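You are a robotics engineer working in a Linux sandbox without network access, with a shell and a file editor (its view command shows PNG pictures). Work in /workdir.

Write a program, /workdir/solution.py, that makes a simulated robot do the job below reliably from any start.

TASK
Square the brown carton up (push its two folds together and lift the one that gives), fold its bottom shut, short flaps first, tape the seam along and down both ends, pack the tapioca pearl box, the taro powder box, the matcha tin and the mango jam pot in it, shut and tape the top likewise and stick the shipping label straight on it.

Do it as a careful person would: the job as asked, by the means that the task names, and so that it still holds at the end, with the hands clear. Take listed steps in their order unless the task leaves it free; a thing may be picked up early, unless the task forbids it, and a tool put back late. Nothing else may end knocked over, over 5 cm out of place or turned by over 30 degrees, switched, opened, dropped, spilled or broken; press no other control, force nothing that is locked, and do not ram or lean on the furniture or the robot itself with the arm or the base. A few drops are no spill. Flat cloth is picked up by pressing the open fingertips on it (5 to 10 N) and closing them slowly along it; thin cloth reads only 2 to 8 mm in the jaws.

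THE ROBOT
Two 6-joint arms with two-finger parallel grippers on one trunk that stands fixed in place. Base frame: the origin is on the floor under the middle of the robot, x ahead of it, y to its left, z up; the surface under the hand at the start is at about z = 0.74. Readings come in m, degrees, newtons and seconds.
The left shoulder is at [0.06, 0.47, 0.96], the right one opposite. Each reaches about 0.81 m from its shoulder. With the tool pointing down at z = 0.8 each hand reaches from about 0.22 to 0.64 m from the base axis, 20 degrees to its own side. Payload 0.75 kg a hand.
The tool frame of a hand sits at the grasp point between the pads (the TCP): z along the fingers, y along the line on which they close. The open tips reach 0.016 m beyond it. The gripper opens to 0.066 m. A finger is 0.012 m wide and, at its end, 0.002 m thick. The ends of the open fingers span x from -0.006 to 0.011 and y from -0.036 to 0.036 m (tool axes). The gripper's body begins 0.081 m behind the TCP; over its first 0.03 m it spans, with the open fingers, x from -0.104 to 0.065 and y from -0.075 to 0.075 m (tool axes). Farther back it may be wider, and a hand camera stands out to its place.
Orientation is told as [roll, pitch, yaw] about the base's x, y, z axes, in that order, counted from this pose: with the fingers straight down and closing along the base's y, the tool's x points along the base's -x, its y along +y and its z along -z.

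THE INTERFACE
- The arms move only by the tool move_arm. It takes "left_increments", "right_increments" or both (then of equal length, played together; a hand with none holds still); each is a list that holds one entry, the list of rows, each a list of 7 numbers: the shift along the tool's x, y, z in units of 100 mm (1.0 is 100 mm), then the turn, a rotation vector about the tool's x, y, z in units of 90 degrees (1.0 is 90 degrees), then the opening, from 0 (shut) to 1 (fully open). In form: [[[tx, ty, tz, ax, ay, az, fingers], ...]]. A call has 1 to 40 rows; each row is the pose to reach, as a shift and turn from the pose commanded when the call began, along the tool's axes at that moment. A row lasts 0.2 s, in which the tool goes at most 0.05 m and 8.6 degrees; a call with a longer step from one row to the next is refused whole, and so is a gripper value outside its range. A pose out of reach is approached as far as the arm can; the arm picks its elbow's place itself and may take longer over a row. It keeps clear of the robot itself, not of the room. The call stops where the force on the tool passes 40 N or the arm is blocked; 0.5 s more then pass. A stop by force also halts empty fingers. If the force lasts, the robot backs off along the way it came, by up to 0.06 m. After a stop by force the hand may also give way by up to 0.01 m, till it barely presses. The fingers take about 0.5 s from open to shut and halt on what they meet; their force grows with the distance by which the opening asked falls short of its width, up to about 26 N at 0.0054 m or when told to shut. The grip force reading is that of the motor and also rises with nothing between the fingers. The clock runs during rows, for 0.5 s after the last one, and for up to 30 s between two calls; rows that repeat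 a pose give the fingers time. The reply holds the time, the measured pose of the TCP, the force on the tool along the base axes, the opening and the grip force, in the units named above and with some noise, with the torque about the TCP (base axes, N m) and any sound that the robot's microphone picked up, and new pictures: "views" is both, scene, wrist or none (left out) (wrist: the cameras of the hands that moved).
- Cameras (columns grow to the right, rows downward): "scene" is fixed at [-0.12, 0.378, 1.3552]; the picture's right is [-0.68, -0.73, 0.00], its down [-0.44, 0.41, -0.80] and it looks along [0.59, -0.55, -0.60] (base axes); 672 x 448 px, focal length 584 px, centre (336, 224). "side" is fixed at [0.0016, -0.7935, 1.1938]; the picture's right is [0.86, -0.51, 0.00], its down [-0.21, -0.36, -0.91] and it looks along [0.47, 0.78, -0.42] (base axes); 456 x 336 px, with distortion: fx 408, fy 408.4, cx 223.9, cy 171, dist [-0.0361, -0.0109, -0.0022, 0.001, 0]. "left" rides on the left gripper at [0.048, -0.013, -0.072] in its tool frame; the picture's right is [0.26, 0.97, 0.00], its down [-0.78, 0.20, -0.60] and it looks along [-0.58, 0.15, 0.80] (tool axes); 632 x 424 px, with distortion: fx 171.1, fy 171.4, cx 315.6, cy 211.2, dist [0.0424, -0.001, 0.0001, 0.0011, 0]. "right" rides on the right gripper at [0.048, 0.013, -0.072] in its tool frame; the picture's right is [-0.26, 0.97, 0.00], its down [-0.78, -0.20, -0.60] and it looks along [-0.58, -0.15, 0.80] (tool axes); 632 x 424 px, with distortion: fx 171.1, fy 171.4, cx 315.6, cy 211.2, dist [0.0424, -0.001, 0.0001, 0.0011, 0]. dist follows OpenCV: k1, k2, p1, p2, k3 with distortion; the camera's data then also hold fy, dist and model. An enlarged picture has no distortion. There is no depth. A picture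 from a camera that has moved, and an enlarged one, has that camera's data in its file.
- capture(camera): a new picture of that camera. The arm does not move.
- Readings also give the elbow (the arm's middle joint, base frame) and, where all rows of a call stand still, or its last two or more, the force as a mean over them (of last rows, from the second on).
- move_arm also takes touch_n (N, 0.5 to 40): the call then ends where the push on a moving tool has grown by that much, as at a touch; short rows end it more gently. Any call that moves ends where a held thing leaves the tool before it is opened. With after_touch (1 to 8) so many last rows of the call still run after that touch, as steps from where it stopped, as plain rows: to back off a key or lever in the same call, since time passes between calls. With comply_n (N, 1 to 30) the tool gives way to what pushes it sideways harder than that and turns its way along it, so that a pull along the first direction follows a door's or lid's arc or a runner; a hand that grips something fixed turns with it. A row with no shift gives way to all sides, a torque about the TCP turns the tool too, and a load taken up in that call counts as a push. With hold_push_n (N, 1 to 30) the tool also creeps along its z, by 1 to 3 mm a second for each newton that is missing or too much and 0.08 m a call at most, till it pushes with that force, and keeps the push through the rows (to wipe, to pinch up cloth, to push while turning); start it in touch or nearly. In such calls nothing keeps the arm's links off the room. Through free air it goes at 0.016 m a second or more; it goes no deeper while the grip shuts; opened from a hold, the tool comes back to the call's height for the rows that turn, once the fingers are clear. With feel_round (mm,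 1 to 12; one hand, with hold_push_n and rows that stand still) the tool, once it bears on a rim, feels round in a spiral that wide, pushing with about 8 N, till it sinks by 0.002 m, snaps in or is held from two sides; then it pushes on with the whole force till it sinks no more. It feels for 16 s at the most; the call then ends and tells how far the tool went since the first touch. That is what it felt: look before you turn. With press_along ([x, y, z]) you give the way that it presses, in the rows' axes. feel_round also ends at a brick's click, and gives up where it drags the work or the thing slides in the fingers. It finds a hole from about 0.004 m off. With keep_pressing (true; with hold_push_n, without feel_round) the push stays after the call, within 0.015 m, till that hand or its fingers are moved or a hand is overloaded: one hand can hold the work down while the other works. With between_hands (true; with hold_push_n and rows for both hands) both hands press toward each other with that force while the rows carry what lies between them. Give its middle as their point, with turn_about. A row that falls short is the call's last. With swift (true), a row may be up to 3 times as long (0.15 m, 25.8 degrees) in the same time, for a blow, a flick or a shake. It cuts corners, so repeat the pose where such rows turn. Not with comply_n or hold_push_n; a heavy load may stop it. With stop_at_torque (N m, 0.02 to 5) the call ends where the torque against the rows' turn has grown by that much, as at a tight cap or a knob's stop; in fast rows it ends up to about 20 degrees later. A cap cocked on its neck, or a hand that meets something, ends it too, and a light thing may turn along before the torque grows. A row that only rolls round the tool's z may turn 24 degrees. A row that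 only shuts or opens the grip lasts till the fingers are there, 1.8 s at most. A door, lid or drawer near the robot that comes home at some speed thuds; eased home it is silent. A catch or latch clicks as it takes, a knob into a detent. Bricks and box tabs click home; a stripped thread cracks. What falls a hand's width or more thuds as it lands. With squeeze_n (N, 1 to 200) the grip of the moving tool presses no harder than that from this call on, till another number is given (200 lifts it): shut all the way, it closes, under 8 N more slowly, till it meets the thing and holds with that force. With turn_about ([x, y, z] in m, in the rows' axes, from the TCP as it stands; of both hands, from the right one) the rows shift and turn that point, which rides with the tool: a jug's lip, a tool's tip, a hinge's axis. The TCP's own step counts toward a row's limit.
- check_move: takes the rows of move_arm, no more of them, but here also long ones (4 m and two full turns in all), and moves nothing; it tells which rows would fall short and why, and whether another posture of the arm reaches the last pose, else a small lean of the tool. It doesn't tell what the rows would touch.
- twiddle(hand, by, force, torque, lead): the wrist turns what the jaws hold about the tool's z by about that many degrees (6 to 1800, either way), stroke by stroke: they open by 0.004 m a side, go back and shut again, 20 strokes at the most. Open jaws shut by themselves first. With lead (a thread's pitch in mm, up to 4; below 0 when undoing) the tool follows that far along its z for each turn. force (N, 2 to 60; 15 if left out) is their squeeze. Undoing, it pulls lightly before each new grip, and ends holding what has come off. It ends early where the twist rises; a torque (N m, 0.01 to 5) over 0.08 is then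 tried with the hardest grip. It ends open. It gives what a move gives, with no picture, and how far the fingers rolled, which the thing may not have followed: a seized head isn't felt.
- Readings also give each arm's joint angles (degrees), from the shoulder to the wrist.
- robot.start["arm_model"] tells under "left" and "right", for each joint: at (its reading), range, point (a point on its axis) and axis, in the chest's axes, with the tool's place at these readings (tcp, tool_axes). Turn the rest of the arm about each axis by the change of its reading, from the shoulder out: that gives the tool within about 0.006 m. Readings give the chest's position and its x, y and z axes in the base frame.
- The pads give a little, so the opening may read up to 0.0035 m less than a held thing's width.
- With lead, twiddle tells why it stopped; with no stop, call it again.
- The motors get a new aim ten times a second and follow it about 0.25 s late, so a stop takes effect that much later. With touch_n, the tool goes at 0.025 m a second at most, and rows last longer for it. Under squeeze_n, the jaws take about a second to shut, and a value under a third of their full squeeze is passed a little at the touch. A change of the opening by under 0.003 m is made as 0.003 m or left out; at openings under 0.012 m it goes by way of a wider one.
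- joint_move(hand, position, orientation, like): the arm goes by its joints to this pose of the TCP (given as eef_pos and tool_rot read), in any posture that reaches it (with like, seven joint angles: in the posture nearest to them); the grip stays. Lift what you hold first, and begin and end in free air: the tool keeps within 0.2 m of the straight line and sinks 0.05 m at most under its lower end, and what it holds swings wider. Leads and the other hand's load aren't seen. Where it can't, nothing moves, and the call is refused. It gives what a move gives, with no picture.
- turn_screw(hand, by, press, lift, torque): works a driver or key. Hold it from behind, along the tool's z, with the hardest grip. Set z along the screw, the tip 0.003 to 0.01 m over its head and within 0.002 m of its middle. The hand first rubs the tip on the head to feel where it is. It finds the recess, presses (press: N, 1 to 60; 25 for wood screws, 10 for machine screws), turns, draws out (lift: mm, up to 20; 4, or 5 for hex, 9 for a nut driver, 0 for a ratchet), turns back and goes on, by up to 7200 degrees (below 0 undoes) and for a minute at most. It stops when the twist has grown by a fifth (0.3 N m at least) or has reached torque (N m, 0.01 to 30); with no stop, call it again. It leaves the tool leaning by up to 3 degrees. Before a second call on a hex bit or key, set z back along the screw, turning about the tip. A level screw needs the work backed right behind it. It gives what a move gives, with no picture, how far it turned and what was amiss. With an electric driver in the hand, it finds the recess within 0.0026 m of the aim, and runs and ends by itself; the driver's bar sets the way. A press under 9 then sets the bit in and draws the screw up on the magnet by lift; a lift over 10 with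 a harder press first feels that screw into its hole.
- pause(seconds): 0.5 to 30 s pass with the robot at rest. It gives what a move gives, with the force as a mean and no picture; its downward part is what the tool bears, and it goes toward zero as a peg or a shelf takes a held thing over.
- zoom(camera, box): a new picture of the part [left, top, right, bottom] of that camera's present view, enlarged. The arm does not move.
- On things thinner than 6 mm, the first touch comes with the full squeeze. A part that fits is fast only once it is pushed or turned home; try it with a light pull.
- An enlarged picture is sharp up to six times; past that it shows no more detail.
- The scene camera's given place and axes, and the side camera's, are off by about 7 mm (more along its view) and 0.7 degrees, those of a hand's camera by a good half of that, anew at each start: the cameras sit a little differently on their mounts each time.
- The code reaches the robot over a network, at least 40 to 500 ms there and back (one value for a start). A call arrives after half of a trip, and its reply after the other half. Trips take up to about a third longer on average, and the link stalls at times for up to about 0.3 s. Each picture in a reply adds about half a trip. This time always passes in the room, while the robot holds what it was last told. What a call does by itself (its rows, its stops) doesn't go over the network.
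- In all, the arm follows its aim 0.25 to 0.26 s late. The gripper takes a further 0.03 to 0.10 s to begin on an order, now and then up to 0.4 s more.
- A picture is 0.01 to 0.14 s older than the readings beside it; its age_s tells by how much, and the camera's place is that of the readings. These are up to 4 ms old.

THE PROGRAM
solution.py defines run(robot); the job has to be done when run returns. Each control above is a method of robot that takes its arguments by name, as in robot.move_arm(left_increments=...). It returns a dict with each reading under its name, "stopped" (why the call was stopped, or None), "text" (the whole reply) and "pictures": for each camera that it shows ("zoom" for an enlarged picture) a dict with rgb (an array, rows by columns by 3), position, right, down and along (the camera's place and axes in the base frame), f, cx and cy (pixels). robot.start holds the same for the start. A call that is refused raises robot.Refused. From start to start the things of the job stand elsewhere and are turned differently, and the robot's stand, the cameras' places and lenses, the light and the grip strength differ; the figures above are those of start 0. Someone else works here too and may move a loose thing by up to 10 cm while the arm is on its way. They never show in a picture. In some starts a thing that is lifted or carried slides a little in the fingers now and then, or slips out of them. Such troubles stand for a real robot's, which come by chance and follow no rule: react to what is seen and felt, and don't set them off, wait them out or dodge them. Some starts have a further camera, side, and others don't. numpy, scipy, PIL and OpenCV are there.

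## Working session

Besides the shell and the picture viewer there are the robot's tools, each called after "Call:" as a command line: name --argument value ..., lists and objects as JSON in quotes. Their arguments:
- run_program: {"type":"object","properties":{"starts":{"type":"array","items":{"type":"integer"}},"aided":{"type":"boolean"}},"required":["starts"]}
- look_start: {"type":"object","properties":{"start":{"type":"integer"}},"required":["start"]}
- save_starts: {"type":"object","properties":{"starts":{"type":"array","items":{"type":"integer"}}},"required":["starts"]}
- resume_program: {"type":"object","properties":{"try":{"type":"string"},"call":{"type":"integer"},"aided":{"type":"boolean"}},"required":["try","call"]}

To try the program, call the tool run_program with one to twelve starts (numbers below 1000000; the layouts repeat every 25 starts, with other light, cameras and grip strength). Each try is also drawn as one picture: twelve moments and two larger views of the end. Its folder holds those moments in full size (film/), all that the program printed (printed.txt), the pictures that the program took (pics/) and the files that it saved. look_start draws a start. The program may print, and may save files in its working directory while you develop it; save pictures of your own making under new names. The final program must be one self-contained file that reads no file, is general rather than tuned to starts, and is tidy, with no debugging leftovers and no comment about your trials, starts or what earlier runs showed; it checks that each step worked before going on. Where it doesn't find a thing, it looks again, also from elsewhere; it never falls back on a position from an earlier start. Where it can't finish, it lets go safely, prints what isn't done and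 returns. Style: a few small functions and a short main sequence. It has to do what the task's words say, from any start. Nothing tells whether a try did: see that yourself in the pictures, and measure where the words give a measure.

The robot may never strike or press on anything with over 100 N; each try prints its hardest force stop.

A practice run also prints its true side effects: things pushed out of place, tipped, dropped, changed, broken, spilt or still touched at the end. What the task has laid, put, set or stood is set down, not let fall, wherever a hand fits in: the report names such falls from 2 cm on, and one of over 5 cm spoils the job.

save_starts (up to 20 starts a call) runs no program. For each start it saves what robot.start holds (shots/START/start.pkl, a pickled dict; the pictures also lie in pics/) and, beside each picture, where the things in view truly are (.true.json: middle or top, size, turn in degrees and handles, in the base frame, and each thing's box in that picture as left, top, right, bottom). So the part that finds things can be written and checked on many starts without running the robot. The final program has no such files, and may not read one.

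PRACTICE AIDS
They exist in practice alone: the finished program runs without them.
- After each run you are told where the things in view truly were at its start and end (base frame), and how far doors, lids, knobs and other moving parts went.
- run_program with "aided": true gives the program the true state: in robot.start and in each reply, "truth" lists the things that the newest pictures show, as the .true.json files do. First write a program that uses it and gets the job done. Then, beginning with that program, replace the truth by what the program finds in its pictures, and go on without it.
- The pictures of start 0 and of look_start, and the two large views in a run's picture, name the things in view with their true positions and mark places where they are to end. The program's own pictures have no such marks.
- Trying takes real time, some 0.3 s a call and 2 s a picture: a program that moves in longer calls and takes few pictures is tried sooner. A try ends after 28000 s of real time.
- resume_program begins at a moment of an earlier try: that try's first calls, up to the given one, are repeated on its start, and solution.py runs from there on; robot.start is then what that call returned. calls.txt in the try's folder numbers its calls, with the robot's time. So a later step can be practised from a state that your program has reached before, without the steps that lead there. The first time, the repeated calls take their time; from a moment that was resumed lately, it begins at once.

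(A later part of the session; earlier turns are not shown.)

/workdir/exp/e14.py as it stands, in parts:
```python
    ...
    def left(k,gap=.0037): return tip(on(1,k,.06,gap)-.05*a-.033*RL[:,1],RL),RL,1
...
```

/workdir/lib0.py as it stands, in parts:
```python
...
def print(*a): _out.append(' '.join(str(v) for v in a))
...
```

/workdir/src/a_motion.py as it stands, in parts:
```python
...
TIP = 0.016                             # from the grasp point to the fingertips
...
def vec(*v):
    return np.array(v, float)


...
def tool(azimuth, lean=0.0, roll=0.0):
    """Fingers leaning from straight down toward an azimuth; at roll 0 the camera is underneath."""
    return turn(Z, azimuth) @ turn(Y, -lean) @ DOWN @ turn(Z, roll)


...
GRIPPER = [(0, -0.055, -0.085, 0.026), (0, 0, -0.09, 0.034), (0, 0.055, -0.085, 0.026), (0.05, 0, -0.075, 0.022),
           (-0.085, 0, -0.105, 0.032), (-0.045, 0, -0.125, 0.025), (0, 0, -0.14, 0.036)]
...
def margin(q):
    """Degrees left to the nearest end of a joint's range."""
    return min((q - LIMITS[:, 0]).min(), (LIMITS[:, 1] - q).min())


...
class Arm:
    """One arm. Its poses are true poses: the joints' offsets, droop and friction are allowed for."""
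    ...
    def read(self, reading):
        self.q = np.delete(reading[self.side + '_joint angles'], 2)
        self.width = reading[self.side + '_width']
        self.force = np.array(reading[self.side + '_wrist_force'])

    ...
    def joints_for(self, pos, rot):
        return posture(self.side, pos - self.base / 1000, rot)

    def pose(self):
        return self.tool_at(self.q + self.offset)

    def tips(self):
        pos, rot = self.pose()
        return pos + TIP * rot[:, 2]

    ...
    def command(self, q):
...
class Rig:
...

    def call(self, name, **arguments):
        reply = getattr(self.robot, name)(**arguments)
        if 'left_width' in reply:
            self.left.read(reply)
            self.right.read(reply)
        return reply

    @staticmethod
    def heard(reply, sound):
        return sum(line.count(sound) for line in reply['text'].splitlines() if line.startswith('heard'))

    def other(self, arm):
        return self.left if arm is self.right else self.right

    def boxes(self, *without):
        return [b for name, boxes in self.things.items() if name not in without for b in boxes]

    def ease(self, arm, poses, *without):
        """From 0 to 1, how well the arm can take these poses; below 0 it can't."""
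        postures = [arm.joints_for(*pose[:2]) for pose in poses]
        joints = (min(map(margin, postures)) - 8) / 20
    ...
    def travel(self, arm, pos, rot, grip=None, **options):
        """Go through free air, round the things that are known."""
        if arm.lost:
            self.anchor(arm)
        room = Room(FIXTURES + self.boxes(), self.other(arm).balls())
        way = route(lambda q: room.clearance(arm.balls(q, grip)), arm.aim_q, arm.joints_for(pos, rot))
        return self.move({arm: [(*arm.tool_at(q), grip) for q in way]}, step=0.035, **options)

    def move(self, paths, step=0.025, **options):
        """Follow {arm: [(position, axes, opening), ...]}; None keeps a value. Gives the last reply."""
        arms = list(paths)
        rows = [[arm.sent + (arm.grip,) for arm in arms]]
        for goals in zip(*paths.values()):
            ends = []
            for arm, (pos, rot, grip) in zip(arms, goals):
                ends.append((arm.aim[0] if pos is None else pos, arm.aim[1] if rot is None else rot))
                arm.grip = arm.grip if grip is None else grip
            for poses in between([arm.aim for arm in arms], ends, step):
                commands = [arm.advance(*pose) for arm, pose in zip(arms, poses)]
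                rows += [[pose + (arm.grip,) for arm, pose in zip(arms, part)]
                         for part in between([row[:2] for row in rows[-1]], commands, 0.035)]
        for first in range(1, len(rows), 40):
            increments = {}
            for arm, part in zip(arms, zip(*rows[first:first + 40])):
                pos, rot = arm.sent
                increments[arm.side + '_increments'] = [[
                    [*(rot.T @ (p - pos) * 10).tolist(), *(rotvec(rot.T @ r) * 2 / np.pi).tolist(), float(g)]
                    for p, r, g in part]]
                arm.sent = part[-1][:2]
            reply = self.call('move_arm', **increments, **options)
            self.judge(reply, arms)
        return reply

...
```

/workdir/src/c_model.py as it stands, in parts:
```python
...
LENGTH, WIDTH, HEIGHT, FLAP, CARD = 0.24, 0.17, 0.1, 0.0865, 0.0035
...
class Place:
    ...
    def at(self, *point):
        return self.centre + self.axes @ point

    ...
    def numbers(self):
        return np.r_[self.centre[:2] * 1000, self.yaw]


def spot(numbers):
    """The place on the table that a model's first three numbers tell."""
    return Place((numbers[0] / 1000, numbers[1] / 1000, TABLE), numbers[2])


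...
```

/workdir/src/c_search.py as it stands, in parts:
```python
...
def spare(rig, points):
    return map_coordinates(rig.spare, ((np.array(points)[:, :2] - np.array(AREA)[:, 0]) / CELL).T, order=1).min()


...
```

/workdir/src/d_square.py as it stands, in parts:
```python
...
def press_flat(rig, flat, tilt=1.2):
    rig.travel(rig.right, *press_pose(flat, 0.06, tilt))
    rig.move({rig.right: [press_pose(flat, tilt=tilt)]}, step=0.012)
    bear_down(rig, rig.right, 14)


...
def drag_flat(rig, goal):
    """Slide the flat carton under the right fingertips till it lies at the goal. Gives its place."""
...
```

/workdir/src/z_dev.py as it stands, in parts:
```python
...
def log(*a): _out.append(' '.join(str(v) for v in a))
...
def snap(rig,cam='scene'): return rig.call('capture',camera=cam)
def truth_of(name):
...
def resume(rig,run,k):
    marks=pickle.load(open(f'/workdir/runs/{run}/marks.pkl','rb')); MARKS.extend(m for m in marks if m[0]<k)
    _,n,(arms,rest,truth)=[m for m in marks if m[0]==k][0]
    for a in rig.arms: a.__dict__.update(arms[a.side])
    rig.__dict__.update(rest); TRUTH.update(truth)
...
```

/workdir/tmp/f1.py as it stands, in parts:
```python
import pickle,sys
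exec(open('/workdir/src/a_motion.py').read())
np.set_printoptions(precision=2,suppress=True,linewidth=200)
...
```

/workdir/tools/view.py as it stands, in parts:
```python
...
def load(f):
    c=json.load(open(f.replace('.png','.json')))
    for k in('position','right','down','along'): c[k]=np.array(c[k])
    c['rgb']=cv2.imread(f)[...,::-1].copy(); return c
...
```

```bash
cd /workdir && cat src/g_tape.py src/h_label.py src/i_main.py src/z_dev.py; cat tools/mk.sh tools/res.sh tools/out.sh tools/brief.sh tools/dev.py tools/trace.py exp/all.py exp/x.py; nproc
```

```text
# ---------------------------------------------------------------- the tape gun

ROLLER = vec(0.228, -0.0325, 0)         # from the middle of the handle: x along it, z along the roll's axis
GUN = [(0.1245, 0.0265, 0, 0.06), (0.18, -0.015, 0, 0.035), (0.217, -0.025, 0, 0.033), (-0.05, 0, 0, 0.022),
       (0, 0, 0, 0.022)]
GUN_HEIGHT = 0.029
GUN_GRASP = vec(0.0406, 0, 0.001), tool(0, 42, 180)
GUN_REST = Place((0.37, -0.645, TABLE), 0)
END = LENGTH / 2 + CARD + 0.012         # the roller's middle when it touches an end wall


def handle_pose(place, height=0.0, grip=None):
    return place.at(*(GUN_GRASP[0] + (GUN_HEIGHT + height) * Z)), place.axes @ GUN_GRASP[1], grip


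def grasp_gun(rig):
    arm = rig.right
    rig.travel(arm, *handle_pose(rig.places['tape gun'], 0.09, 0.8))
    place = confirm(rig, arm, 'tape gun')
    rig.move({arm: [handle_pose(place, 0.06), handle_pose(place)]}, step=0.012)
    shut_on(rig, arm, 'tape gun', 0.02)
    del rig.things['tape gun']
    return place


def leave_gun(rig, place):
    rig.release([rig.right], 0.8, 0.09)
    rig.places['tape gun'] = place
    if not locate(rig, 'tape gun', [look(rig, rig.right)]).near(place, 0.025, 12):
        raise Failed('the tape gun is not at its place')


def slide_gun(rig, goal):
    """Notes the place at which it was."""
    rig.places.setdefault('home of the gun', grasp_gun(rig))
    rig.move({rig.right: [handle_pose(goal)]}, step=0.012)
    leave_gun(rig, goal)


def carry_gun(arm, grasp):
    """grasp: the hand's pose in the gun's frame."""
    def in_hand(point):
        return grasp[1].T @ (point - grasp[0])

    arm.load = [(*in_hand(ball[:3]), ball[3]) for ball in GUN]
    arm.weight, arm.point = (3.0, in_hand(vec(0.105, 0.01, 0))), in_hand(ROLLER)


def see_grasp(rig):
    """The gun sags in the fingers. Gives the hand's pose in the gun's frame."""
    view = look(rig, rig.right)
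    pos, rot = rig.right.pose()

    def grasp(n):
        return GUN_GRASP[0] + n[:3] / 1000, rotmat(np.radians(n[3:])) @ GUN_GRASP[1]

    def build(n):
        at, own = grasp(n)
        axes = rot @ own.T
        return [(placed(boxes, pos - axes @ (at + GUN_HEIGHT * Z), axes), *colours)
                for boxes, *colours in LOOKS['tape gun'][0]]

    model = Model(build, (0, 0, 0, 0, -12, 0), (3, 1, 3, 2, 6, 2), 0.008)
    fit([view], model, (24, 12, 6, 3, 2))
    if model.share < 0.5:
        raise Failed('the tape gun does not sit well in the fingers')
    return grasp(model.numbers)


def take_gun(rig):
    """Gives the hand's pose in the gun's frame."""
    arm, place = rig.right, grasp_gun(rig)
    carry_gun(arm, GUN_GRASP)
    arm.source = arm.aim
    rig.move({arm: [handle_pose(place, 0.12)]}, step=0.012)
    grasp = see_grasp(rig)
    carry_gun(arm, grasp)
    return grasp


def put_gun_down(rig, place):
    arm = rig.right
    rig.travel(arm, *handle_pose(place, 0.11))
    rig.move({arm: [handle_pose(place, 0.03)]}, step=0.012)
    arm.unload()
    rig.move({arm: [handle_pose(place)]}, step=0.008)
    leave_gun(rig, place)


def gun_pose(top, grasp, along, height, slope):
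    """The roller is at this point of the seam; at slope 90 the handle stands straight over it."""
    axes = top.axes @ turn(Y, slope) @ turn(X, 90)
    return top.at(along, 0, height) + axes @ (grasp[0] - ROLLER), axes @ grasp[1], None


def hold_aside(rig, top):
    """The left hand leaves the seam and bears on the carton next to it."""
    left, rot = rig.left, tool(-30, 65)
    left.push = 0 * Z
    rig.move({left: [(left.aim[0] + 0.03 * Z, None, None), (left.aim[0] + top.axes @ vec(0, 0.1, 0.03), None, None)]})
    rig.move({left: [top.pose(vec(0, 0.064, 0.02), turn(Z, -35) @ rot), top.pose(vec(0, 0.064, 0), turn(Z, -35) @ rot)]},
             step=0.015)
    left.push = -18 * Z
    rig.go(left)


def tape_seam(rig, top, grasp):
    """From the far wall over the top and down the near wall. Tape that unrolls is heard."""
    arm = rig.right

    def roll(points, push, step=0.008):
        arm.push = top.axes @ push
        reply = rig.move({arm: [gun_pose(top, grasp, *point) for point in points]}, step=step)
        return rig.heard(reply, 'rip')

    rig.travel(arm, *gun_pose(top, grasp, END + 0.025, 0.05, 100))
    roll([(END + 0.025, -0.03, 120), (END + 0.012, -0.044, 135)], 0 * X, 0.025)
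    for force in range(3, 10):
        if roll([(END - 0.002, -0.046 + force / 1000, 135)], -force * X, 0.004):
            break
    else:
        raise Failed('the tape does not stick')
    counts = [roll([(END - 0.002, -0.002, 135)], Z - (force + 1) * X)]
    roll([(END - 0.001, 0.01, 130), (END - 0.008, 0.018, 125), (END - 0.018, 0.017, 120)], Z - 2 * X)
    roll([(END - 0.02, 0.012, 120)], -2 * X - 6 * Z)
    counts.append(roll([(0.07, 0.012, 100), (0.01, 0.012, 85)], -1.5 * X - 6 * Z))
    hold_aside(rig, top)
    counts.append(roll([(-0.06, 0.012, 65), (-0.105, 0.012, 45), (-0.125, 0.012, 35)], -0.5 * X - 5 * Z))
    roll([(-0.142, 0.008, 30)], -Z)
    roll([(-0.142, -0.006, 30), (-0.13, -0.006, 30)], 0 * X)
    counts.append(roll([(0.008 - END, -0.007, 30)], 5 * X) + roll([(0.008 - END, -0.037, 30)], 5 * X - Z))
    roll([(-END - 0.025, -0.037, 40)], 0 * X)
    roll([(-END - 0.04, 0.05, 45), (-END - 0.025, 0.12, 58)], 0 * X, 0.015)
    return counts


# ---------------------------------------------------------------- the label

LABEL = 0.114, 0.076
LABEL_HEIGHT = 0.075
LABEL_PLACE = vec(-0.02, 0.041, 0)     # on the left long flap, beside the seam
LABEL_END = vec(0.009 - LABEL[0] / 2, 0, 0)


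def take_label(rig, label):
    """Pinch the end that stands out over the feeder and draw the label off."""
    arm, rot = rig.left, tool(0, 72, 90)
    rig.travel(arm, *label.pose(LABEL_END + vec(-0.045, 0, 0.015), rot, 0.45))
    rig.move({arm: [label.pose(LABEL_END + 0.002 * Z, rot)]}, step=0.008)
    rig.go(arm, grip=0)
    rig.move({arm: [label.pose(LABEL_END + vec(-back, 0, up), rot) for back, up in
                    ((0.02, 0.012), (0.07, 0.04), (0.1, 0.13))]}, step=0.012)
    arm.load = [(0, y, z, 0.045) for y, z in ((0, 0.04), (0.03, 0.085), (-0.03, 0.085))]


def lay_label(rig, top):
    """The far end, which droops, lands first. The right hand holds the label down while the left lets go."""
    left, right, rot = rig.left, rig.right, tool(0, 66, 90)

    def pinch(*offset, grip=None):
        return top.pose(LABEL_PLACE + LABEL_END + offset, rot, grip)

    def press(along, across, height, grip=0):
        return top.pose(LABEL_PLACE + vec(along, across, height), tool(90, 20), grip)

    rig.travel(left, *pinch(0.02, 0, 0.1))
    rig.move({left: [pinch(0.022, 0, 0.065), pinch(0.009, 0, 0.045), pinch(0.002, 0, 0.022), pinch(0, 0, 0.005)]},
             step=0.006)
    left.load = []
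    rig.travel(right, *press(0.02, 0, 0.05))
    rig.move({right: [press(0.02, 0, 0.001)]}, step=0.008)
    right.push = -7 * Z
    rig.go(right)
    rig.move({left: [pinch(0, 0, 0.008, grip=0.15)]})
    rig.move({left: [pinch(-0.03, 0, 0.01), pinch(-0.06, 0, 0.06)]}, step=0.006)
    rig.travel(left, vec(0.3, 0.2, 1.0), tool(-60, 20))
    dabs = [press(along, across, height, 0.85) for across in (0.02, -0.02) for along in (0.021, 0.007, -0.007, -0.021)
            for height in (0.025, 0, -0.001, 0, 0.025)]
    rig.move({right: [press(0.02, 0, 0.025)] + dabs}, step=0.012)
    right.push = 0 * Z
    rig.go(right, right.aim[0] + 0.1 * Z)


# ---------------------------------------------------------------- the job

def back_off(rig):
    """Put back what is in a hand, open the fingers and lift the hands clear."""
    for arm in rig.arms:
        arm.push = 0 * Z
    for arm in rig.arms:
        with suppress(Failed, rig.robot.Refused):
            if arm.source and arm.width > 0.015:
                put(rig, arm, *arm.source, way=[0.1 * Z])
        arm.unload()
        pos, rot = arm.pose()
        clear = pos + 0.06 * unit(Z - rot[:, 2])
        for goal in (pos, clear, vec(*clear[:2], max(clear[2], 0.97))):
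            with suppress(Failed, rig.robot.Refused):
                rig.go(arm, goal, grip=min(1, arm.width / OPEN + 0.2) if goal is pos else None, step=0.015)


def attempt(rig, step, *arguments):
    for tries_left in (2, 1, 0):
        try:
            return step(rig, *arguments)
        except (Failed, rig.robot.Refused) as trouble:
            rig.note('RETRY', trouble)
            back_off(rig)
            if not tries_left:
                raise
            if rig.spare is not None:
                look_round(rig)


def make_room(rig):
    """Move the tape gun and the goods out of the way, and choose where to open the carton."""
    if 'home of the gun' not in rig.places or not rig.places['tape gun'].near(GUN_REST, 0.025, 12):
        slide_gun(rig, GUN_REST)
    flat, goal = rig.places['carton'], opening_place(rig)
    swept = [box(place.at(0, -0.085, 0), place.axes, (0.285, 0.42, 0.2))
             for place in (flat.toward(goal, t) for t in (0.4, 0.7, 1))]
    clear_way(rig, swept + [box(goal.at(0, 0.1, 0), goal.axes, (0.285, 0.09, 0.2)),
                            box((0.35, -0.25, TABLE), np.eye(3), (0.4, 0.51, 0.2))])
    rig.places['opening'] = goal
    rig.note('goal', goal.numbers())


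def open_carton(rig):
    flat = drag_flat(rig, rig.places['opening'])
    push_folds(rig, flat)


def stand_sleeve(rig):
    model = carton_model('lying', rig.places['carton'], 55)
    lying = find_carton(rig, model, rig.arms)
    angle = model.numbers[3] + 10
    corner = WORK.at(*(0.06 * X - slant(angle))) + ROOMY
    stand_up(rig, lying, upper_edge(angle), HEIGHT + 2 * FLAP, Place(corner, WORK.yaw - 90))
    rig.places['carton'] = Place(WORK.centre + ROOMY, WORK.yaw)


def square_up(rig):
    angle = 62
    for _ in range(3):
        model = carton_model('on its flaps', rig.places['carton'], angle)
        place = find_carton(rig, model, rig.arms)
        if abs(model.numbers[3] - 90) < 5:
            return
        overbend(rig, rim_of(place, 'on its flaps'), model.numbers[3])
        rig.places['carton'], angle = WORK, 90
    raise Failed('the carton does not stay square')


def centre(rig, stance, top, goal=WORK):
    """Bring the open carton to its place. Gives its rim."""
    for _ in range(3):
        place = find_carton(rig, carton_model(stance, rig.places['carton'], top=top), rig.arms)
        if place.near(goal, 0.012, 3):
            break
        slide(rig, rim_of(place, stance), rim_of(goal, stance))
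        rig.places['carton'] = goal
    return rim_of(place, stance)


def fold_short(rig, stance):
    fold_short_flaps(rig, centre(rig, stance, STRAIGHT), 128 if stance == 'upright' else 138)


def fold_long(rig, stance):
    fold_long_flaps(rig, centre(rig, stance, SHORT_FOLDED))


def tape(rig, stance, rest):
    place = find_carton(rig, carton_model(stance, rig.places['carton'], top=SHUT), [rig.right])
    counts = tape_seam(rig, rim_of(place, stance).shifted(0, 0, CARD), take_gun(rig))
    rig.note('rips', counts)
    rig.left.push = 0 * Z
    rig.go(rig.left, rig.left.aim[0] + 0.06 * Z)
    put_gun_down(rig, rig.places[rest] if rest else GUN_REST)


def lay_on_end(rig):
    place = find_carton(rig, carton_model('on its flaps', rig.places['carton'], top=SHUT), rig.arms)
    rig.places['carton'] = tip_over(rig, rim_of(place, 'on its flaps').shifted(0, 0, CARD))


def stand_carton(rig):
    lying = find_carton(rig, carton_model('on its end', rig.places['carton']), rig.arms)
    stand_up(rig, lying, vec(-0.129, 0, 0.2452), 0.1825, PACK.shifted(0.1217, 0, 0))
    rig.places['carton'] = PACK


def pack_goods(rig):
    centre(rig, 'upright', STRAIGHT, PACK)
    for name in GOODS:
        if name not in rig.packed:
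            attempt(rig, pack, name)


def stick_label(rig):
    place = find_carton(rig, carton_model('upright', rig.places['carton'], top=SHUT), rig.arms)
    label = locate(rig, 'label', [look(rig, rig.left)])
    take_label(rig, label.shifted(0, 0, LABEL_HEIGHT))
    lay_label(rig, rim_of(place, 'upright').shifted(0, 0, CARD))
    park(rig, *rig.arms)


STEPS = [(survey,), (make_room,), (open_carton,), (stand_sleeve,), (square_up,),
         (fold_short, 'on its flaps'), (fold_long, 'on its flaps'), (tape, 'on its flaps', None),
         (lay_on_end,), (stand_carton,), (pack_goods,),
         (fold_short, 'upright'), (fold_long, 'upright'), (tape, 'upright', 'home of the gun'), (stick_label,)]


# ---- DEV
import pickle, traceback, os, time, copy
np.set_printoptions(precision=3, suppress=True, linewidth=200)
LOG=[]; _out=[]; TRUTH={}; MARKS=[]; FINDS=[]
def log(*a): _out.append(' '.join(str(v) for v in a))
_call=Rig.call
def _note(r):
    for t in r.get('truth') or []: TRUTH[t['name'].replace('brown carton ','')]=t
def _devcall(self,name,**k):
    self.n+=1
    try: r=_call(self,name,**k)
    except self.robot.Refused as e: log(f'[{self.n}] REFUSED',name,str(e)[:150]); raise
    _note(r)
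    LOG.append(dict(n=self.n,name=name,args=k,reply={a:b for a,b in r.items() if a!='pictures'},arms={a.side:dict(a.__dict__) for a in self.arms}))
    if r.get('stopped'): log(f'[{self.n}] STOP',r['stopped'][:110],'<',' '.join(f.name for f in traceback.extract_stack()[-6:-1]))
    for l in r['text'].split('\n'):
        if ':' not in l or any(w in l for w in('sound','heard','short','held','left the')):
            if name not in('zoom','capture') and l!=r.get('stopped') and set(l[7:].split(', '))!={'rip'}: log(f'[{self.n}] TEXT',l[:160])
    return r
Rig.call=_devcall
Rig.note=lambda s,*a:log(f'[{s.n}]',*(f'{v.numbers.round(1)} share {v.share:.2f}' if isinstance(v,Model) else v for v in a))
def show(rig,tag,*arms):
    for a in arms:
        p,R=a.pose()
        log(f'[{rig.n}] {tag} {a.side[0]}',np.round(p,3),'err',np.round((p-a.aim[0])*1e3).astype(int),np.round(np.degrees(rotvec(R@a.aim[1].T)),1),'F',a.force,'w',a.width,'q',np.round(a.q).astype(int))
def flaps():
    return ' '.join(''.join(w[0] for w in k.split())+f"={t['now']:.0f}" for k,t in sorted(TRUTH.items()) if 'now' in t and min(abs(t['now']),abs(t['now']-90))>2.5 and k not in('left wall','back wall'))
def angles(tag=""): log('   ',tag,flaps(),'| C',TRUTH['brown carton']['centre'],TRUTH['brown carton']['yaw'],TRUTH['brown carton']['tilt'])
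def snap(rig,cam='scene'): return rig.call('capture',camera=cam)
def truth_of(name):
    T=TRUTH
    if name=='carton':
        f=vec(*T['brown carton']['centre'])
        if f[2]<.75: return vec(*f[:2]*1e3,T['brown carton']['yaw']+90)
        c=(f+vec(*T['back wall']['centre']))/2; return vec(*c[:2]*1e3,T['brown carton']['yaw'])
    if name=='tape gun': t=T['red tape gun']; return vec(*(vec(*t['handles'][0])+.0054*level(t['yaw']))[:2]*1e3,t['yaw'])
    if name=='label': t=T['shipping label']; return vec(*vec(*t['centre'][:2])*1e3,t['yaw']+90)
    t=T[name]; return vec(*vec(*t['centre'][:2])*1e3,t['yaw'] if 'box' in name else 0)
_find=find
def find(rig,name,model,yaws,views,arms):
    n0=model.numbers.copy(); t0=time.process_time(); k0=rig.n
    try: return _find(rig,name,model,yaws,views,arms)
    finally:
        try: e=model.numbers[:3]-truth_of(name); e[2]=wrap(e[2],180); e=e.round(1)
        except Exception: e=''
        log(f'[{rig.n}] {name[:6]}',*model.numbers[:4].round().astype(int),'sh %.2f'%model.share,'e',*(np.round(e).astype(int) if len(e) else ''),flaps() if name=='carton' else '','TOUR' if rig.n>k0 else '')
def mark(rig,k):
    MARKS.append((k,rig.n,copy.deepcopy(({a.side:a.__dict__ for a in rig.arms},{key:v for key,v in rig.__dict__.items() if key not in('robot','left','right','arms','move')},TRUTH))))
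def resume(rig,run,k):
    marks=pickle.load(open(f'/workdir/runs/{run}/marks.pkl','rb')); MARKS.extend(m for m in marks if m[0]<k)
    _,n,(arms,rest,truth)=[m for m in marks if m[0]==k][0]
    for a in rig.arms: a.__dict__.update(arms[a.side])
    rig.__dict__.update(rest); TRUTH.update(truth)
def steps(rig,first=0,last=99):
    for k,(step,*args) in enumerate(STEPS):
        if first<=k<=last:
            mark(rig,k); log(f'== {k} {step.__name__} at call {rig.n}'); (step(rig) if step is pack_goods else attempt(rig,step,*args))
    mark(rig,last+1); log(f'== end at call {rig.n}')
def run(robot):
    import sys,types
    m=sys.modules['devplace']=types.ModuleType('devplace'); m.Place=Place; Place.__module__='devplace'
    rig=Rig(robot); rig.n=0; _note(robot.start)
    try: main(rig)
    except Exception as e: log('FAIL',repr(e),' > '.join(f'{f.name}:{f.lineno}' for f in traceback.extract_tb(e.__traceback__)[3:]))
    finally:
        open('out.txt','w').write('\n'.join(_out)+'\n'); pickle.dump(LOG,open('log.pkl','wb')); pickle.dump(MARKS,open('marks.pkl','wb'))
def zoomat(rig,cam,P,half,pic=None):
    pic=pic or snap(rig,cam)['pictures'][cam]
    H,W=pic['rgb'].shape[:2]; u,v=project(pic,P); hv=half*H/W
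    l=np.clip(u-half,0,W-2*half); t=np.clip(v-hv,0,H-2*hv)
    rig.call('zoom',camera=cam,box=[int(x) for x in(l,t,l+2*half,t+2*hv)]); return pic
def watch(rig,cam='scene'):
    move=rig.move
    def m(paths,**k):
        r=move(paths,**k); snap(rig,cam)
        log(f'[{rig.n}]',sys._getframe(1).f_code.co_name[:12],truth_of('carton').round(),flaps(),'|',*(f"{a.side[0]}{np.round((a.pose()[0]-a.aim[0])*1e3).astype(int)}" for a in paths)); return r
    rig.move=m
import sys
#!/bin/bash
cd /workdir; cat src/[a-y]_*.py src/z_dev.py "$@" > solution.py; python3 -m py_compile solution.py
#!/bin/bash
# res.sh RUN K [LAST]: build a solution that resumes at step K; prints the call number
cd /workdir; echo "def main(rig): resume(rig,'$1',$2); steps(rig,$2,${3:-99})" > exp/res.py; tools/mk.sh exp/res.py
python3 - <<E
import pickle,sys,types
m=sys.modules['devplace']=types.ModuleType('devplace'); m.Place=type('Place',(),{})
print('call',[n for k,n,_ in pickle.load(open('runs/$1/marks.pkl','rb')) if k==$2])
E
#!/bin/bash
# out.sh [N]: out.txt of the last N runs
cd /workdir; for d in $(ls -dt runs/*/ | head -${1:-1} | sort); do echo "#### $d"; cut -c1-${2:-170} $d/out.txt; done
#!/bin/bash
# brief.sh N [TAIL]: the unusual lines and the last lines of the last N runs
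cd /workdir; for d in $(ls -dt runs/*/ | head -${1:-1} | sort -t_ -k1,1 -k2.6n); do echo "#### $d $(grep '^==' $d/out.txt | awk '{printf "%s@%s ",$2,$NF}')"; n=$(wc -l < $d/out.txt); awk -v n=$n -v t=${2:-3} '!/^==/ && (NR>n-t || /STOP|TEXT|REFUSED|FAIL|RETRY|rips|NOTE/)' $d/out.txt | cut -c1-200; done
import sys,glob,pickle,json
src=''.join(open(f).read() for f in sorted(glob.glob('/workdir/src/[a-y]_*.py')))
exec(compile(src,'src','exec'))
np.set_printoptions(precision=3, suppress=True, linewidth=200)
def getlog(run): return pickle.load(open(f'/workdir/runs/{run}/log.pkl','rb'))
def loadpic(f):
    c=json.load(open(f.replace('.png','.json')))
    for k in('position','right','down','along'): c[k]=np.array(c[k])
    c['rgb']=cv2.imread(f)[...,::-1].copy(); return c
# trace.py RUN first last : pose errors of each move
exec(open('/workdir/tools/dev.py').read())
for e in getlog(sys.argv[1]):
    if int(sys.argv[2])<=e['n']<=int(sys.argv[3]) and e['name']=='move_arm':
        for s in('left','right'):
            if s+'_increments' in e['args']:
                a=e['arms'][s]; p,R=chain(s,a['q']+a['offset'])[2:]; p=p+a['base']/1000; tip=p+TIP*R[:,2]
                print(e['n'],s[0],'tip',np.round((tip-TABLE*Z)*1e3).astype(int),'err',np.round((p-a['aim'][0])*1e3).astype(int),np.round(np.degrees(rotvec(R@a['aim'][1].T))).astype(int),'push',np.round(a['push']).astype(int),'F',np.round(a['force']).astype(int),'w %.1f'%(a['width']*1e3))
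def main(rig): steps(rig)
def main(rig): steps(rig,0,4)
2
```

```bash
cd /workdir && ls -d runs/07[5-9]* runs/08* runs/09* | sed 's/runs\///' | tr '\n' ' '; echo; cat tmp/ko.py | head -60; cat tools/data.py; for s in 0 1 5 8 17 18 20; do echo "# $s"; grep -E "goal| in |agrees" runs/090_start$s/out.txt | cut -c1-120 | head -5; done
```

```text
075_start0 075_start12 075_start15 075_start18 075_start21 075_start24 075_start3 075_start4 075_start8 075_start9 076_start9 077_start9 078_start9 079_start9 080_start9 081_start9 082_start9 083_start9 084_start0 084_start1 084_start12 084_start17 084_start2 084_start5 084_start8 085_start0 085_start1 085_start5 086_start1 087_start5 088_start1 088_start17 088_start18 088_start20 088_start5 088_start8 089_start17 090_start0 090_start1 090_start14 090_start17 090_start18 090_start20 090_start5 090_start8 
exec(open('/workdir/tools/dev.py').read())
import re
R=pickle.load(open('runs/087_start5/checks.pkl','rb'))
R=[r for r in R if 'every row' in r[-1] or "robot's body" in r[-1]]
bad=np.array(['body' in r[-1] for r in R]); c=np.array([r[5] for r in R]); kind=np.array([r[0] for r in R])
for k in range(4):
    m=kind==k
    print(k,'ok c',np.percentile(c[m&~bad],[0,10,50]).round(3),'bad c',np.percentile(c[m&bad],[50,90,100]).round(3),m.sum(),(m&bad).sum())
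P=np.array([r[2] for r in R]); Rm=np.array([r[3] for r in R])
W=np.array([chain(r[1],r[4])[0][2:4] for r in R])
def cl(p,verbose=False):
    x0,z0=p[:2]; out=[]
    def d(pts): 
        o=np.stack([pts[...,0]-x0,pts[...,2]-z0],-1); return np.linalg.norm(np.maximum(o,0),axis=-1)+np.minimum(o.max(-1),0)
    for b in p[2:].reshape(-1,4):
        for s in(1,-1): out.append(d(P+Rm@vec(b[0],s*b[1],b[2]))-b[3])
    return np.min(out,0)
from scipy.optimize import minimize
best=None; rng=np.random.default_rng(0)
for t in range(30):
    p0=np.r_[.17,.85,np.array([[0,.0,-.09,.04],[-.06,0,-.11,.03],[.04,0,-.08,.02],[0,.05,-.09,.03]]).ravel()]+rng.normal(size=18)*.012
    f=lambda p:np.logaddexp(0,np.where(bad,1,-1)*cl(p)/.002).sum()+((p-p0)**2).sum()*200
    r=minimize(f,p0,method='Powell',options=dict(maxiter=15))
    e=((cl(r.x)<0)!=bad).sum()
    if best is None or (e,r.fun)<best[:2]: best=(e,r.fun,r.x); print(e,round(r.fun,1),r.x[:2],r.x[2:].reshape(-1,4).round(3).tolist())
exec(open('/workdir/tools/dev.py').read())
import os
class FakeArm:
    def __init__(s,side): s.side=side; s.offset=np.zeros(6); s.mount=np.zeros(6); s.table=None; s.base=np.zeros(3)
    tool_at=Arm.tool_at
def dataset(run,arms=None,first=0):
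    L=getlog(run); T={}; arms=arms or {s:FakeArm(s) for s in('left','right')}; V=[]
    fs=[f for f in sorted(glob.glob(f'/workdir/runs/{run}/pics/*.png')) if '/000_' not in f]
    caps=[e for e in L if e['name'] in('capture','zoom')]; caps=caps[len(caps)-len(fs):]
    for e in L:
        for t in e['reply'].get('truth') or []: T[t['name']]=t
        if any(e is c for c in caps):
            f=fs.pop(0); c=e['args']['camera']
            if c in arms and e['n']>=first:
                arms[c].q=e['arms'][c]['q']; v=View(arms[c],loadpic(f)); v.file=f; v.truth=dict(T); v.n=e['n']; V.append(v)
    return arms,V,T
RUNS=[f'075_start{s}' for s in(0,3,4,8,9,12,15,18,21,24)]
def draw(V,m,zoom=1,centre=None,half=None):
    ims=[]; P=m.edges(m.numbers)[0]
    for v,mk,pl in zip(V,*m.found):
        im=cv2.resize(v.cam['rgb'],None,fx=zoom,fy=zoom,interpolation=cv2.INTER_CUBIC)
        r=(P[mk]-v.eye)@v.axes; e=(r*pl).sum(1)/np.linalg.norm(r,axis=1)/PIXEL
        for p,ee in zip((project(v.cam,P[mk])+.5)*zoom-.5,e): cv2.circle(im,(int(round(p[0])),int(round(p[1]))),1,(0,0,255) if abs(ee)<1 else(255,0,0),-1)
        if half:
            c=np.clip(project(v.cam,P.mean(0)),half,(632-half,424-half)).astype(int)*zoom; im=im[c[1]-half*zoom:c[1]+half*zoom,c[0]-half*zoom:c[0]+half*zoom]
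        ims.append(im)
    return ims
PAL=np.array([(0,0,0),(90,140,100),(170,120,70),(60,70,110),(255,255,255),(240,230,150),(170,110,220),(0,200,0),(255,140,0),(220,0,0),(0,255,255)],np.uint8)
def sheet(ims,cols,scale,out='/workdir/tmp/m1.png'):
    ims=[cv2.resize(i,None,fx=scale,fy=scale,interpolation=cv2.INTER_AREA) for i in ims]
    while len(ims)%cols: ims.append(ims[0]*0)
    cv2.imwrite(out,np.vstack([np.hstack(ims[i:i+cols]) for i in range(0,len(ims),cols)])[...,::-1])

def calibrated(run):
    arms,V,T=dataset(run); f=f'/workdir/tmp/cal_{run}.pkl'
    if not os.path.exists(f):
        t=T['brown carton']; sh=Model(lambda n:[(lying_boxes(spot(n),2),'card','table')],vec(t['centre'][0]*1e3,t['centre'][1]*1e3,t['yaw']+90),(.1,.1,.02))
        fit(V[:12],sh,(24,12,6,3,2,2),list(arms.values())); pickle.dump({s:(a.base,a.offset,a.mount) for s,a in arms.items()},open(f,'wb'))
    for s,c in pickle.load(open(f,'rb')).items(): arms[s].base,arms[s].offset,arms[s].mount=c
    for v in V: v.locate()
    return arms,V,T
# 0
[51] goal [ 460. -200.  -15.]
[74] in [ 0.7 -9.1  6. ] 4.7
[80] STOP stopped in row 2 (left hand): the force on the tool passed its limit at 40 N (the readings are from after the 
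[149] in [ -4.5 -34.8   4. ] -28.9
[161] agrees [ 483.1 -181.2  -14.4   18.9    0.    -4.4   -1.6    0.     0.1   -0.2    1.8    0. ] share 0.44
# 1
[57] goal [ 460. -190.  -12.]
[80] in [ 6.5 -2.8  4.6] 4.4
[92] agrees [ 467.4 -200.6  -13.9   30.6    2.2    1.7    0.1   -0.5   -0.2   -0.3   -1.     0. ] share 0.90
# 5
[51] goal [ 450. -160.    3.]
[74] in [-5.6 -1.3 15.8] -3.9
[144] in [-6.2 -1.3 15.3] -4.4
[203] in [-3.9 -1.8 16.8] -4.7
# 8
[66] goal [ 460. -210.  -18.]
[89] in [-5.4 -1.5 12.9] -0.9
[148] in [-3.9 -3.1 13.4] -0.7
[207] in [-4.5 -3.1 12.4] -0.2
# 17
[51] goal [ 460. -200.  -18.]
[74] in [ 7.1 -4.   6. ] 2.4
[86] agrees [ 467.2 -182.2  -21.6   21.3    0.1   -0.3    1.3    0.     1.1   -1.     0.6    0. ] share 0.52
[154] in [  8.5 -10.2   9.3] -2.4
[212] in [10.  -2.8  5.4] 2.7
# 18
[81] goal [ 460. -200.  -15.]
[104] in [ 6.8 -4.3  4.3] 1.5
[116] agrees [ 463.8 -209.2  -16.2   31.3    2.6    0.3    2.8    1.1   -0.2    0.2   -1.4    0. ] share 0.85
# 20
[54] goal [ 460. -200.  -15.]
[77] in [ 8.2 -3.1  4.6] 0.5
[89] agrees [ 466.6 -212.5  -16.1   30.8    0.     1.8    1.4    0.    -0.4    0.    -1.4    0. ] share 0.90
```

```bash
cd /workdir && cat > tmp/pin2.py <<'E'
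exec(open('/workdir/tools/dev.py').read())
import types
m=sys.modules['devplace']=types.ModuleType('devplace'); m.Place=Place
def marks(run): return pickle.load(open(f'/workdir/runs/{run}/marks.pkl','rb'))
KO=np.array([(-.005,0,-.161,.051),(-.099,0,-.11,.031),(0,.027,-.019,.044),(0,-.027,-.019,.044),(0,.032,-.079,.057),(0,-.032,-.079,.057)])
def ko(pos,rot):
    p=pos+KO[:,:3]@rot.T; o=np.stack([p[:,0]-.167,p[:,2]-.823],-1)
    return np.linalg.norm(np.maximum(o,0),axis=-1)+np.minimum(o.max(-1),0)-KO[:,3]
def mkarm(d):
    a=Arm.__new__(Arm); a.__dict__.update(d); a.weight=(0,np.zeros(3)); a.point=TIP*Z; a.slack=np.zeros(6); return a
ARMS={s:mkarm(marks(f'090_start{s}')[1][2][0]['left']) for s in(0,1,5,8,17,18,20)}
if __name__=='__main__':
  for s,a in ARMS.items(): print(s,a.base.round(1),a.offset.round(1))
  G=np.array(GRIPPER)
  def test(flat,y,az,lean,roll,F=18):
    pos,rot,_=flat.pose(vec(-HEIGHT/2-FLAP+.002+.005,y,.003),tool(az,lean,roll))
    out=[];mg=[]
    for a in ARMS.values():
        a.push=-F*Z; q=a.joints_for(pos,rot); mg.append(margin(a.__class__.joints_for(a,pos,rot)-a.offset)); out.append(ko(*a.command(q)))
    b=(pos+G[:,:3]@rot.T-flat.centre)@flat.axes
    return (np.min(out,0)*1e3).round().astype(int)[[0,1,4,5]], round(min(mg)), round((-HEIGHT/2-FLAP-(b[:,0]+G[:,3]).max())*1e3), ARMS[1].joints_for(pos,rot).round()
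  for f in((450,-160,3),(460,-200,-15),(460,-160,-15)):
    print(f)
    for y,az,lean,roll in[(.045,-25,43,90),(.045,-25,43,70),(.045,-25,43,110),(.045,-25,43,60),(0,-25,43,70),(0,-35,48,70),(0,-35,48,60),(0,-45,55,60),(0,-45,50,45),(0,-45,50,30),(0,-45,55,0),(0,-60,60,45)]:
        print(' ',y,az,lean,roll,*test(spot(f),y,az,lean,roll))
E
python3 tmp/pin2.py
```

```text
0 [-1.2  1.   0. ] [ 0.1 -0.1 -0.1 -1.   1.9  0.2]
1 [-2.1  0.7  1.4] [ 0.6  0.1  0.3 -0.7 -1.3 -0.2]
5 [ 2.2 -0.6  0.2] [-0.4 -0.3  0.1  1.9  1.2  0.5]
8 [1.1 3.5 3.6] [-1.3  0.1  0.1  4.2  0.8 -0.3]
17 [-3.7  1.7  0. ] [ 0.8  0.2 -0.  -2.9 -2.   2.1]
18 [-0.5  0.4  0.6] [ 0.7  0.1 -0.2 -1.4 -0.3 -1.6]
20 [-0.8  0.5  1.9] [ 0.6  0.2  0.2 -0.3 -1.2 -1.8]
(450, -160, 3)
  0.045 -25 43 90 [ -6 -15  42   1] 8 -7 [ 77.  62.  59. -52.  45.  -2.]
  0.045 -25 43 70 [-4 16 45 -3] 8 -13 [ 77.  62.  59. -52.  45.  18.]
  0.045 -25 43 110 [ -7 -34  36   6] 8 -4 [ 77.  62.  59. -52.  45. -22.]
  0.045 -25 43 60 [-3 33 46 -3] 8 -14 [ 77.  62.  59. -52.  45.  28.]
  0 -25 43 70 [-4 19 48  0] -8 -13 [ 78.  76.  29. -43.  56.   4.]
  0 -35 48 70 [-14  -2  45   1] 2 -11 [ 77.  67.  50. -56.  40.  12.]
  0 -35 48 60 [-13  15  46  -1] 2 -13 [ 77.  67.  50. -56.  40.  22.]
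  0 -45 55 60 [-21  -7  43  -1] 7 -13 [ 76.  63.  64. -83.  27.  43.]
  0 -45 50 45 [-7 30 53  1] 7 -23 [ 75.  63.  60. -66.  27.  41.]
  0 -45 50 30 [-6 55 54  1] 7 -24 [ 75.  63.  60. -66.  27.  56.]
  0 -45 55 0 [-16  84  44  -2] 7 -13 [ 76.  63.  64. -83.  27. 103.]
  0 -60 60 45 [ 1  5 55  5] 9 -33 [  71.   60.   73. -135.   18.   99.]
(460, -200, -15)
  0.045 -25 43 90 [28  1 76 43] 12 -7 [ 71.  57.  68. -53.  26. -16.]
  0.045 -25 43 70 [30 26 82 36] 12 -13 [ 71.  57.  68. -53.  26.   4.]
  0.045 -25 43 110 [ 27 -12  67  51] 12 -4 [ 71.  57.  68. -53.  26. -36.]
  0.045 -25 43 60 [31 42 84 34] 12 -14 [ 71.  57.  68. -53.  26.  14.]
  0 -25 43 70 [19 16 71 25] 4 -13 [ 73.  65.  51. -43.  33.  -7.]
  0 -35 48 70 [20  2 71 31] 8 -11 [ 71.  61.  62. -56.  19.  -0.]
  0 -35 48 60 [21 18 74 28] 8 -13 [ 71.  61.  62. -56.  19.  10.]
  0 -45 55 60 [25  2 72 30] 2 -13 [  69.   60.   70. -123.    9.   68.]
  0 -45 50 45 [35 38 85 33] 1 -23 [ 69.  60.  67. -59.   8.  20.]
  0 -45 50 30 [37 64 88 30] 1 -24 [ 69.  60.  67. -59.   8.  35.]
  0 -45 55 0 [ 30 101  80  22] 2 -13 [  69.   60.   70. -123.    9.  128.]
  0 -60 60 45 [59 32 97 50] 6 -33 [ 63.  61.  72. 141.  16. 167.]
(460, -160, -15)
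  0.045 -25 43 90 [29  0 75 42] 14 -7 [ 69.  51.  82. -68.  21.  -2.]
  0.045 -25 43 70 [30 25 81 36] 14 -13 [ 69.  51.  82. -68.  21.  18.]
  0.045 -25 43 110 [ 28 -13  66  51] 14 -4 [ 69.  51.  82. -68.  21. -22.]
  0.045 -25 43 60 [31 42 84 33] 14 -14 [ 69.  51.  82. -68.  21.  28.]
  0 -25 43 70 [20 15 70 25] 13 -13 [ 72.  57.  68. -54.  26.   6.]
  0 -35 48 70 [20  1 69 29] 8 -11 [ 70.  55.  76. -81.  15.  24.]
  0 -35 48 60 [21 17 72 26] 8 -13 [ 70.  55.  76. -81.  15.  34.]
  0 -45 55 60 [26  3 72 30] 6 -13 [  67.   54.   83. -154.   13.   99.]
  0 -45 50 45 [35 35 81 28] -1 -23 [  67.   54.   80. -125.    6.   85.]
  0 -45 50 30 [36 61 84 25] -1 -24 [  67.   54.   80. -125.    6.  100.]
  0 -45 55 0 [ 31 101  80  22] 6 -13 [  67.   54.   83. -154.   13.  159.]
  0 -60 60 45 [60 32 96 48] 14 -33 [ 61.  56.  84. 147.  22. 159.]
```

```bash
cd /workdir && cat > tmp/pin3.py <<'E'
__name__='x'
exec(open('/workdir/tmp/pin2.py').read())
RAIL=np.array([(x,y,-.097) for x in(-.02,.02) for y in(-.075,.075)])
def lean_for(az,roll):
    for lean in np.arange(25,70,.5):
        if (RAIL@tool(az,lean,roll).T)[:,0].max()<=-.0015: return lean
class R: pass
far_side = [vec(0.137, y, 0) for y in np.linspace(-0.29, 0.14, 12)] + [vec(x, 0.15, 0) for x in (0, 0.05, 0.1)]
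print({(az,r):lean_for(az,r) for az in(-25,-15,-5) for r in(90,70,50)})
for s in (5,8,0,17):
    st=marks(f'090_start{s}')[1][2]; rig=R(); rig.spare=st[1]['spare']; a=mkarm(st[0]['left']); r=mkarm(st[0]['right'])
    flats=[]
    for n in product(range(420,491,5),range(-240,-119,15),range(-33,13,5)):
        f=spot(n); sp=spare(rig,[f.at(*p) for p in far_side])
        if sp>.006 and f.at(-.137,-.29,0)[0]>.185: flats.append((f,sp))
    for y in(.045,.015):
      for az,roll in product((-25,-15,-5),(90,70)):
        lean=lean_for(az,roll); best=(-9,)
        for f,sp in flats:
            pos,rot,_=f.pose(vec(-HEIGHT/2-FLAP+.002+.005,y,.003),tool(az,lean,roll))
            q=a.joints_for(pos,rot); mg=margin(q-a.offset)
            if mg<4: continue
            a.push=-16*Z; k=ko(*a.command(q)).min()
            v=min(k/.015,(mg-4)/8,sp/.015)
            if v>best[0]: best=(v,f.numbers().round(),round(k*1e3),round(mg),round(sp*1e3))
        print(s,y,az,lean,roll,round(best[0],2),*best[1:])
E
python3 tmp/pin3.py
```

```text
{(-25, 90): np.float64(43.0), (-25, 70): np.float64(44.5), (-25, 50): np.float64(44.5), (-15, 90): np.float64(41.0), (-15, 70): np.float64(40.5), (-15, 50): np.float64(41.0), (-5, 90): np.float64(39.5), (-5, 70): np.float64(40.0), (-5, 50): np.float64(38.5)}
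5 0.045 -25 43.0 90 0.42 [ 445. -240.  -28.] 14 10 6
5 0.045 -25 44.5 70 0.96 [ 435. -240.  -23.] 18 12 18
5 0.045 -15 41.0 90 0.48 [ 445. -240.  -23.] 11 8 10
5 0.045 -15 40.5 70 1.17 [ 425. -210.  -23.] 19 15 18
5 0.045 -5 39.5 90 0.55 [ 435. -210.  -23.] 9 11 8
5 0.045 -5 40.0 70 0.88 [ 425. -210.  -23.] 13 12 18
5 0.015 -25 43.0 90 0.05 [ 445. -240.  -28.] 1 9 6
5 0.015 -25 44.5 70 0.62 [ 440. -225.  -23.] 12 10 9
5 0.015 -15 41.0 90 0.21 [ 445. -240.  -28.] 3 6 6
5 0.015 -15 40.5 70 0.74 [ 430. -210.  -23.] 13 10 13
5 0.015 -5 39.5 90 -0.13 [ 435. -210.  -23.] -2 6 8
5 0.015 -5 40.0 70 0.44 [ 430. -195.  -23.] 7 9 9
8 0.045 -25 43.0 90 0.98 [ 485. -210.  -23.] 38 12 16
8 0.045 -25 44.5 70 1.11 [ 450. -210.  -18.] 17 13 20
8 0.045 -15 41.0 90 1.29 [ 460. -195.  -28.] 24 14 24
8 0.045 -15 40.5 70 1.44 [ 435. -195.  -23.] 22 16 22
8 0.045 -5 39.5 90 1.46 [ 460. -195.  -33.] 37 16 23
8 0.045 -5 40.0 70 1.47 [ 460. -195.  -33.] 62 16 23
8 0.015 -25 43.0 90 0.89 [ 475. -195.  -23.] 16 12 13
8 0.015 -25 44.5 70 1.07 [ 455. -195.  -23.] 16 13 16
8 0.015 -15 41.0 90 1.11 [ 470. -195.  -33.] 26 13 18
8 0.015 -15 40.5 70 1.21 [ 445. -195.  -28.] 23 14 30
8 0.015 -5 39.5 90 1.08 [ 460. -195.  -33.] 21 13 23
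8 0.015 -5 40.0 70 1.09 [ 460. -195.  -33.] 47 13 23
0 0.045 -25 43.0 90 1.78 [ 480. -120.   -3.] 31 18 29
0 0.045 -25 44.5 70 1.91 [ 465. -135.   -8.] 29 19 36
0 0.045 -15 41.0 90 1.87 [ 465. -120.   -8.] 29 19 36
0 0.045 -15 40.5 70 2.07 [ 455. -120.  -13.] 31 22 36
0 0.045 -5 39.5 90 1.97 [ 450. -135.  -18.] 30 20 32
0 0.045 -5 40.0 70 2.06 [ 450. -120.  -18.] 31 22 32
0 0.015 -25 43.0 90 1.54 [ 475. -120.   -8.] 23 17 26
0 0.015 -25 44.5 70 1.68 [ 465. -120.   -8.] 26 17 36
0 0.015 -15 41.0 90 1.58 [ 465. -120.  -13.] 24 18 26
0 0.015 -15 40.5 70 1.83 [ 455. -120.  -18.] 32 20 27
0 0.015 -5 39.5 90 1.7 [ 455. -120.  -18.] 25 18 27
0 0.015 -5 40.0 70 1.76 [ 455. -120.  -18.] 27 18 27
17 0.045 -25 43.0 90 2.17 [ 465. -120.   -8.] 33 21 71
17 0.045 -25 44.5 70 2.19 [ 460. -120.   -8.] 35 22 73
17 0.045 -15 41.0 90 2.25 [ 455. -135.  -18.] 39 22 85
17 0.045 -15 40.5 70 2.34 [ 440. -135.  -18.] 39 23 100
17 0.045 -5 39.5 90 2.52 [ 445. -120.  -23.] 42 24 95
17 0.045 -5 40.0 70 2.56 [ 435. -120.  -23.] 38 25 103
17 0.015 -25 43.0 90 1.94 [ 465. -120.  -13.] 30 20 76
17 0.015 -25 44.5 70 2.06 [ 450. -120.  -13.] 31 20 82
17 0.015 -15 41.0 90 2.05 [ 460. -120.  -18.] 34 20 85
17 0.015 -15 40.5 70 2.14 [ 445. -120.  -18.] 34 21 91
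17 0.015 -5 39.5 90 2.22 [ 450. -120.  -28.] 38 22 81
17 0.015 -5 40.0 70 2.24 [ 445. -120.  -28.] 46 22 85
```

```bash
cd /workdir && python3 - <<'E'
import re
p='src/a_motion.py'; s=open(p).read()
s=s.replace('''    @staticmethod
    def judge(reply, arms):
        short = [(float(m), float(d)) for m, d in re.findall(r'short by ([\\d.]+) m and ([\\d.]+) deg', reply['text'])]
        for arm in arms:
            arm.lost |= bool(reply['stopped'] or short)
''','''    def judge(self, reply):
        short = [(float(m), float(d)) for m, d in re.findall(r'short by ([\\d.]+) m and ([\\d.]+) deg', reply['text'])]
        for arm in self.arms:
            arm.lost |= bool(reply['stopped'] or short)
''').replace("self.judge(reply, arms)","self.judge(reply)")
open(p,'w').write(s)
E
cat > exp/p1.py <<'E'
def main(rig):
    resume(rig,'090_start1',2)
    flat=drag_flat(rig,spot((460,-140,-13))); left=rig.left
    def pp(y,roll,inw,h): return flat.pose(vec(inw-HEIGHT/2-FLAP,y,h),tool(-15,41,roll),0)
    def loc(y): return (flat.axes.T@(left.tips()-flat.at(-HEIGHT/2-FLAP,y,0))*1e3)
    rig.travel(left,*pp(.045,90,-.01,.07)); press_flat(rig,flat)
    log('flat',flat.numbers().round(1),truth_of('carton').round(1))
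    for y,roll in((.045,90),(0,90),(0,72)):
        rig.move({left:[pp(y,roll,-.012,.025),pp(y,roll,-.012,.004)]},step=.008)
        left.push=-5*Z; rig.move({left:[pp(y,roll,-.012,.0)]*2}); z0=loc(y)[2]; left.push=0*Z
        log('y',y,'roll',roll,'table',loc(y).round(1),left.force)
        for h in(1.5,2.5,3.5,4.5,5.5,6.5):
            rig.move({left:[pp(y,roll,-.012,.016)]}); c=(z0+h)/1e3
            rig.move({left:[pp(y,roll,-.012,c+.004),pp(y,roll,-.007,c+.003)]},step=.004)
            c+=.003
            for _ in range(3):
                e=loc(y)[2]-z0-h
                if e<.3: break
                c-=e/1e3; rig.move({left:[pp(y,roll,-.007,c)]},step=.002)
            a=loc(y); f0=left.force
            rig.move({left:[pp(y,roll,.002,c)]},step=.002); m=loc(y)
            rig.move({left:[pp(y,roll,.011,c)]},step=.002); b=loc(y); snap(rig,'left')
            log(h,'from',a[[0,2]].round(1)-(0,round(z0,1)),'mid',m[[0,2]].round(1)-(0,round(z0,1)),'to',b.round(1)-(0,0,round(z0,1)),'dF',(flat.axes.T@(left.force-f0)).round(),truth_of('carton').round(1),' '.join(f"{t['now']:.1f}" for k,t in sorted(TRUTH.items()) if 'now' in t and 'bottom' in k))
            rig.move({left:[pp(y,roll,-.012,c)]},step=.004)
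E
tools/mk.sh exp/p1.py
```

```text
(no output)
```

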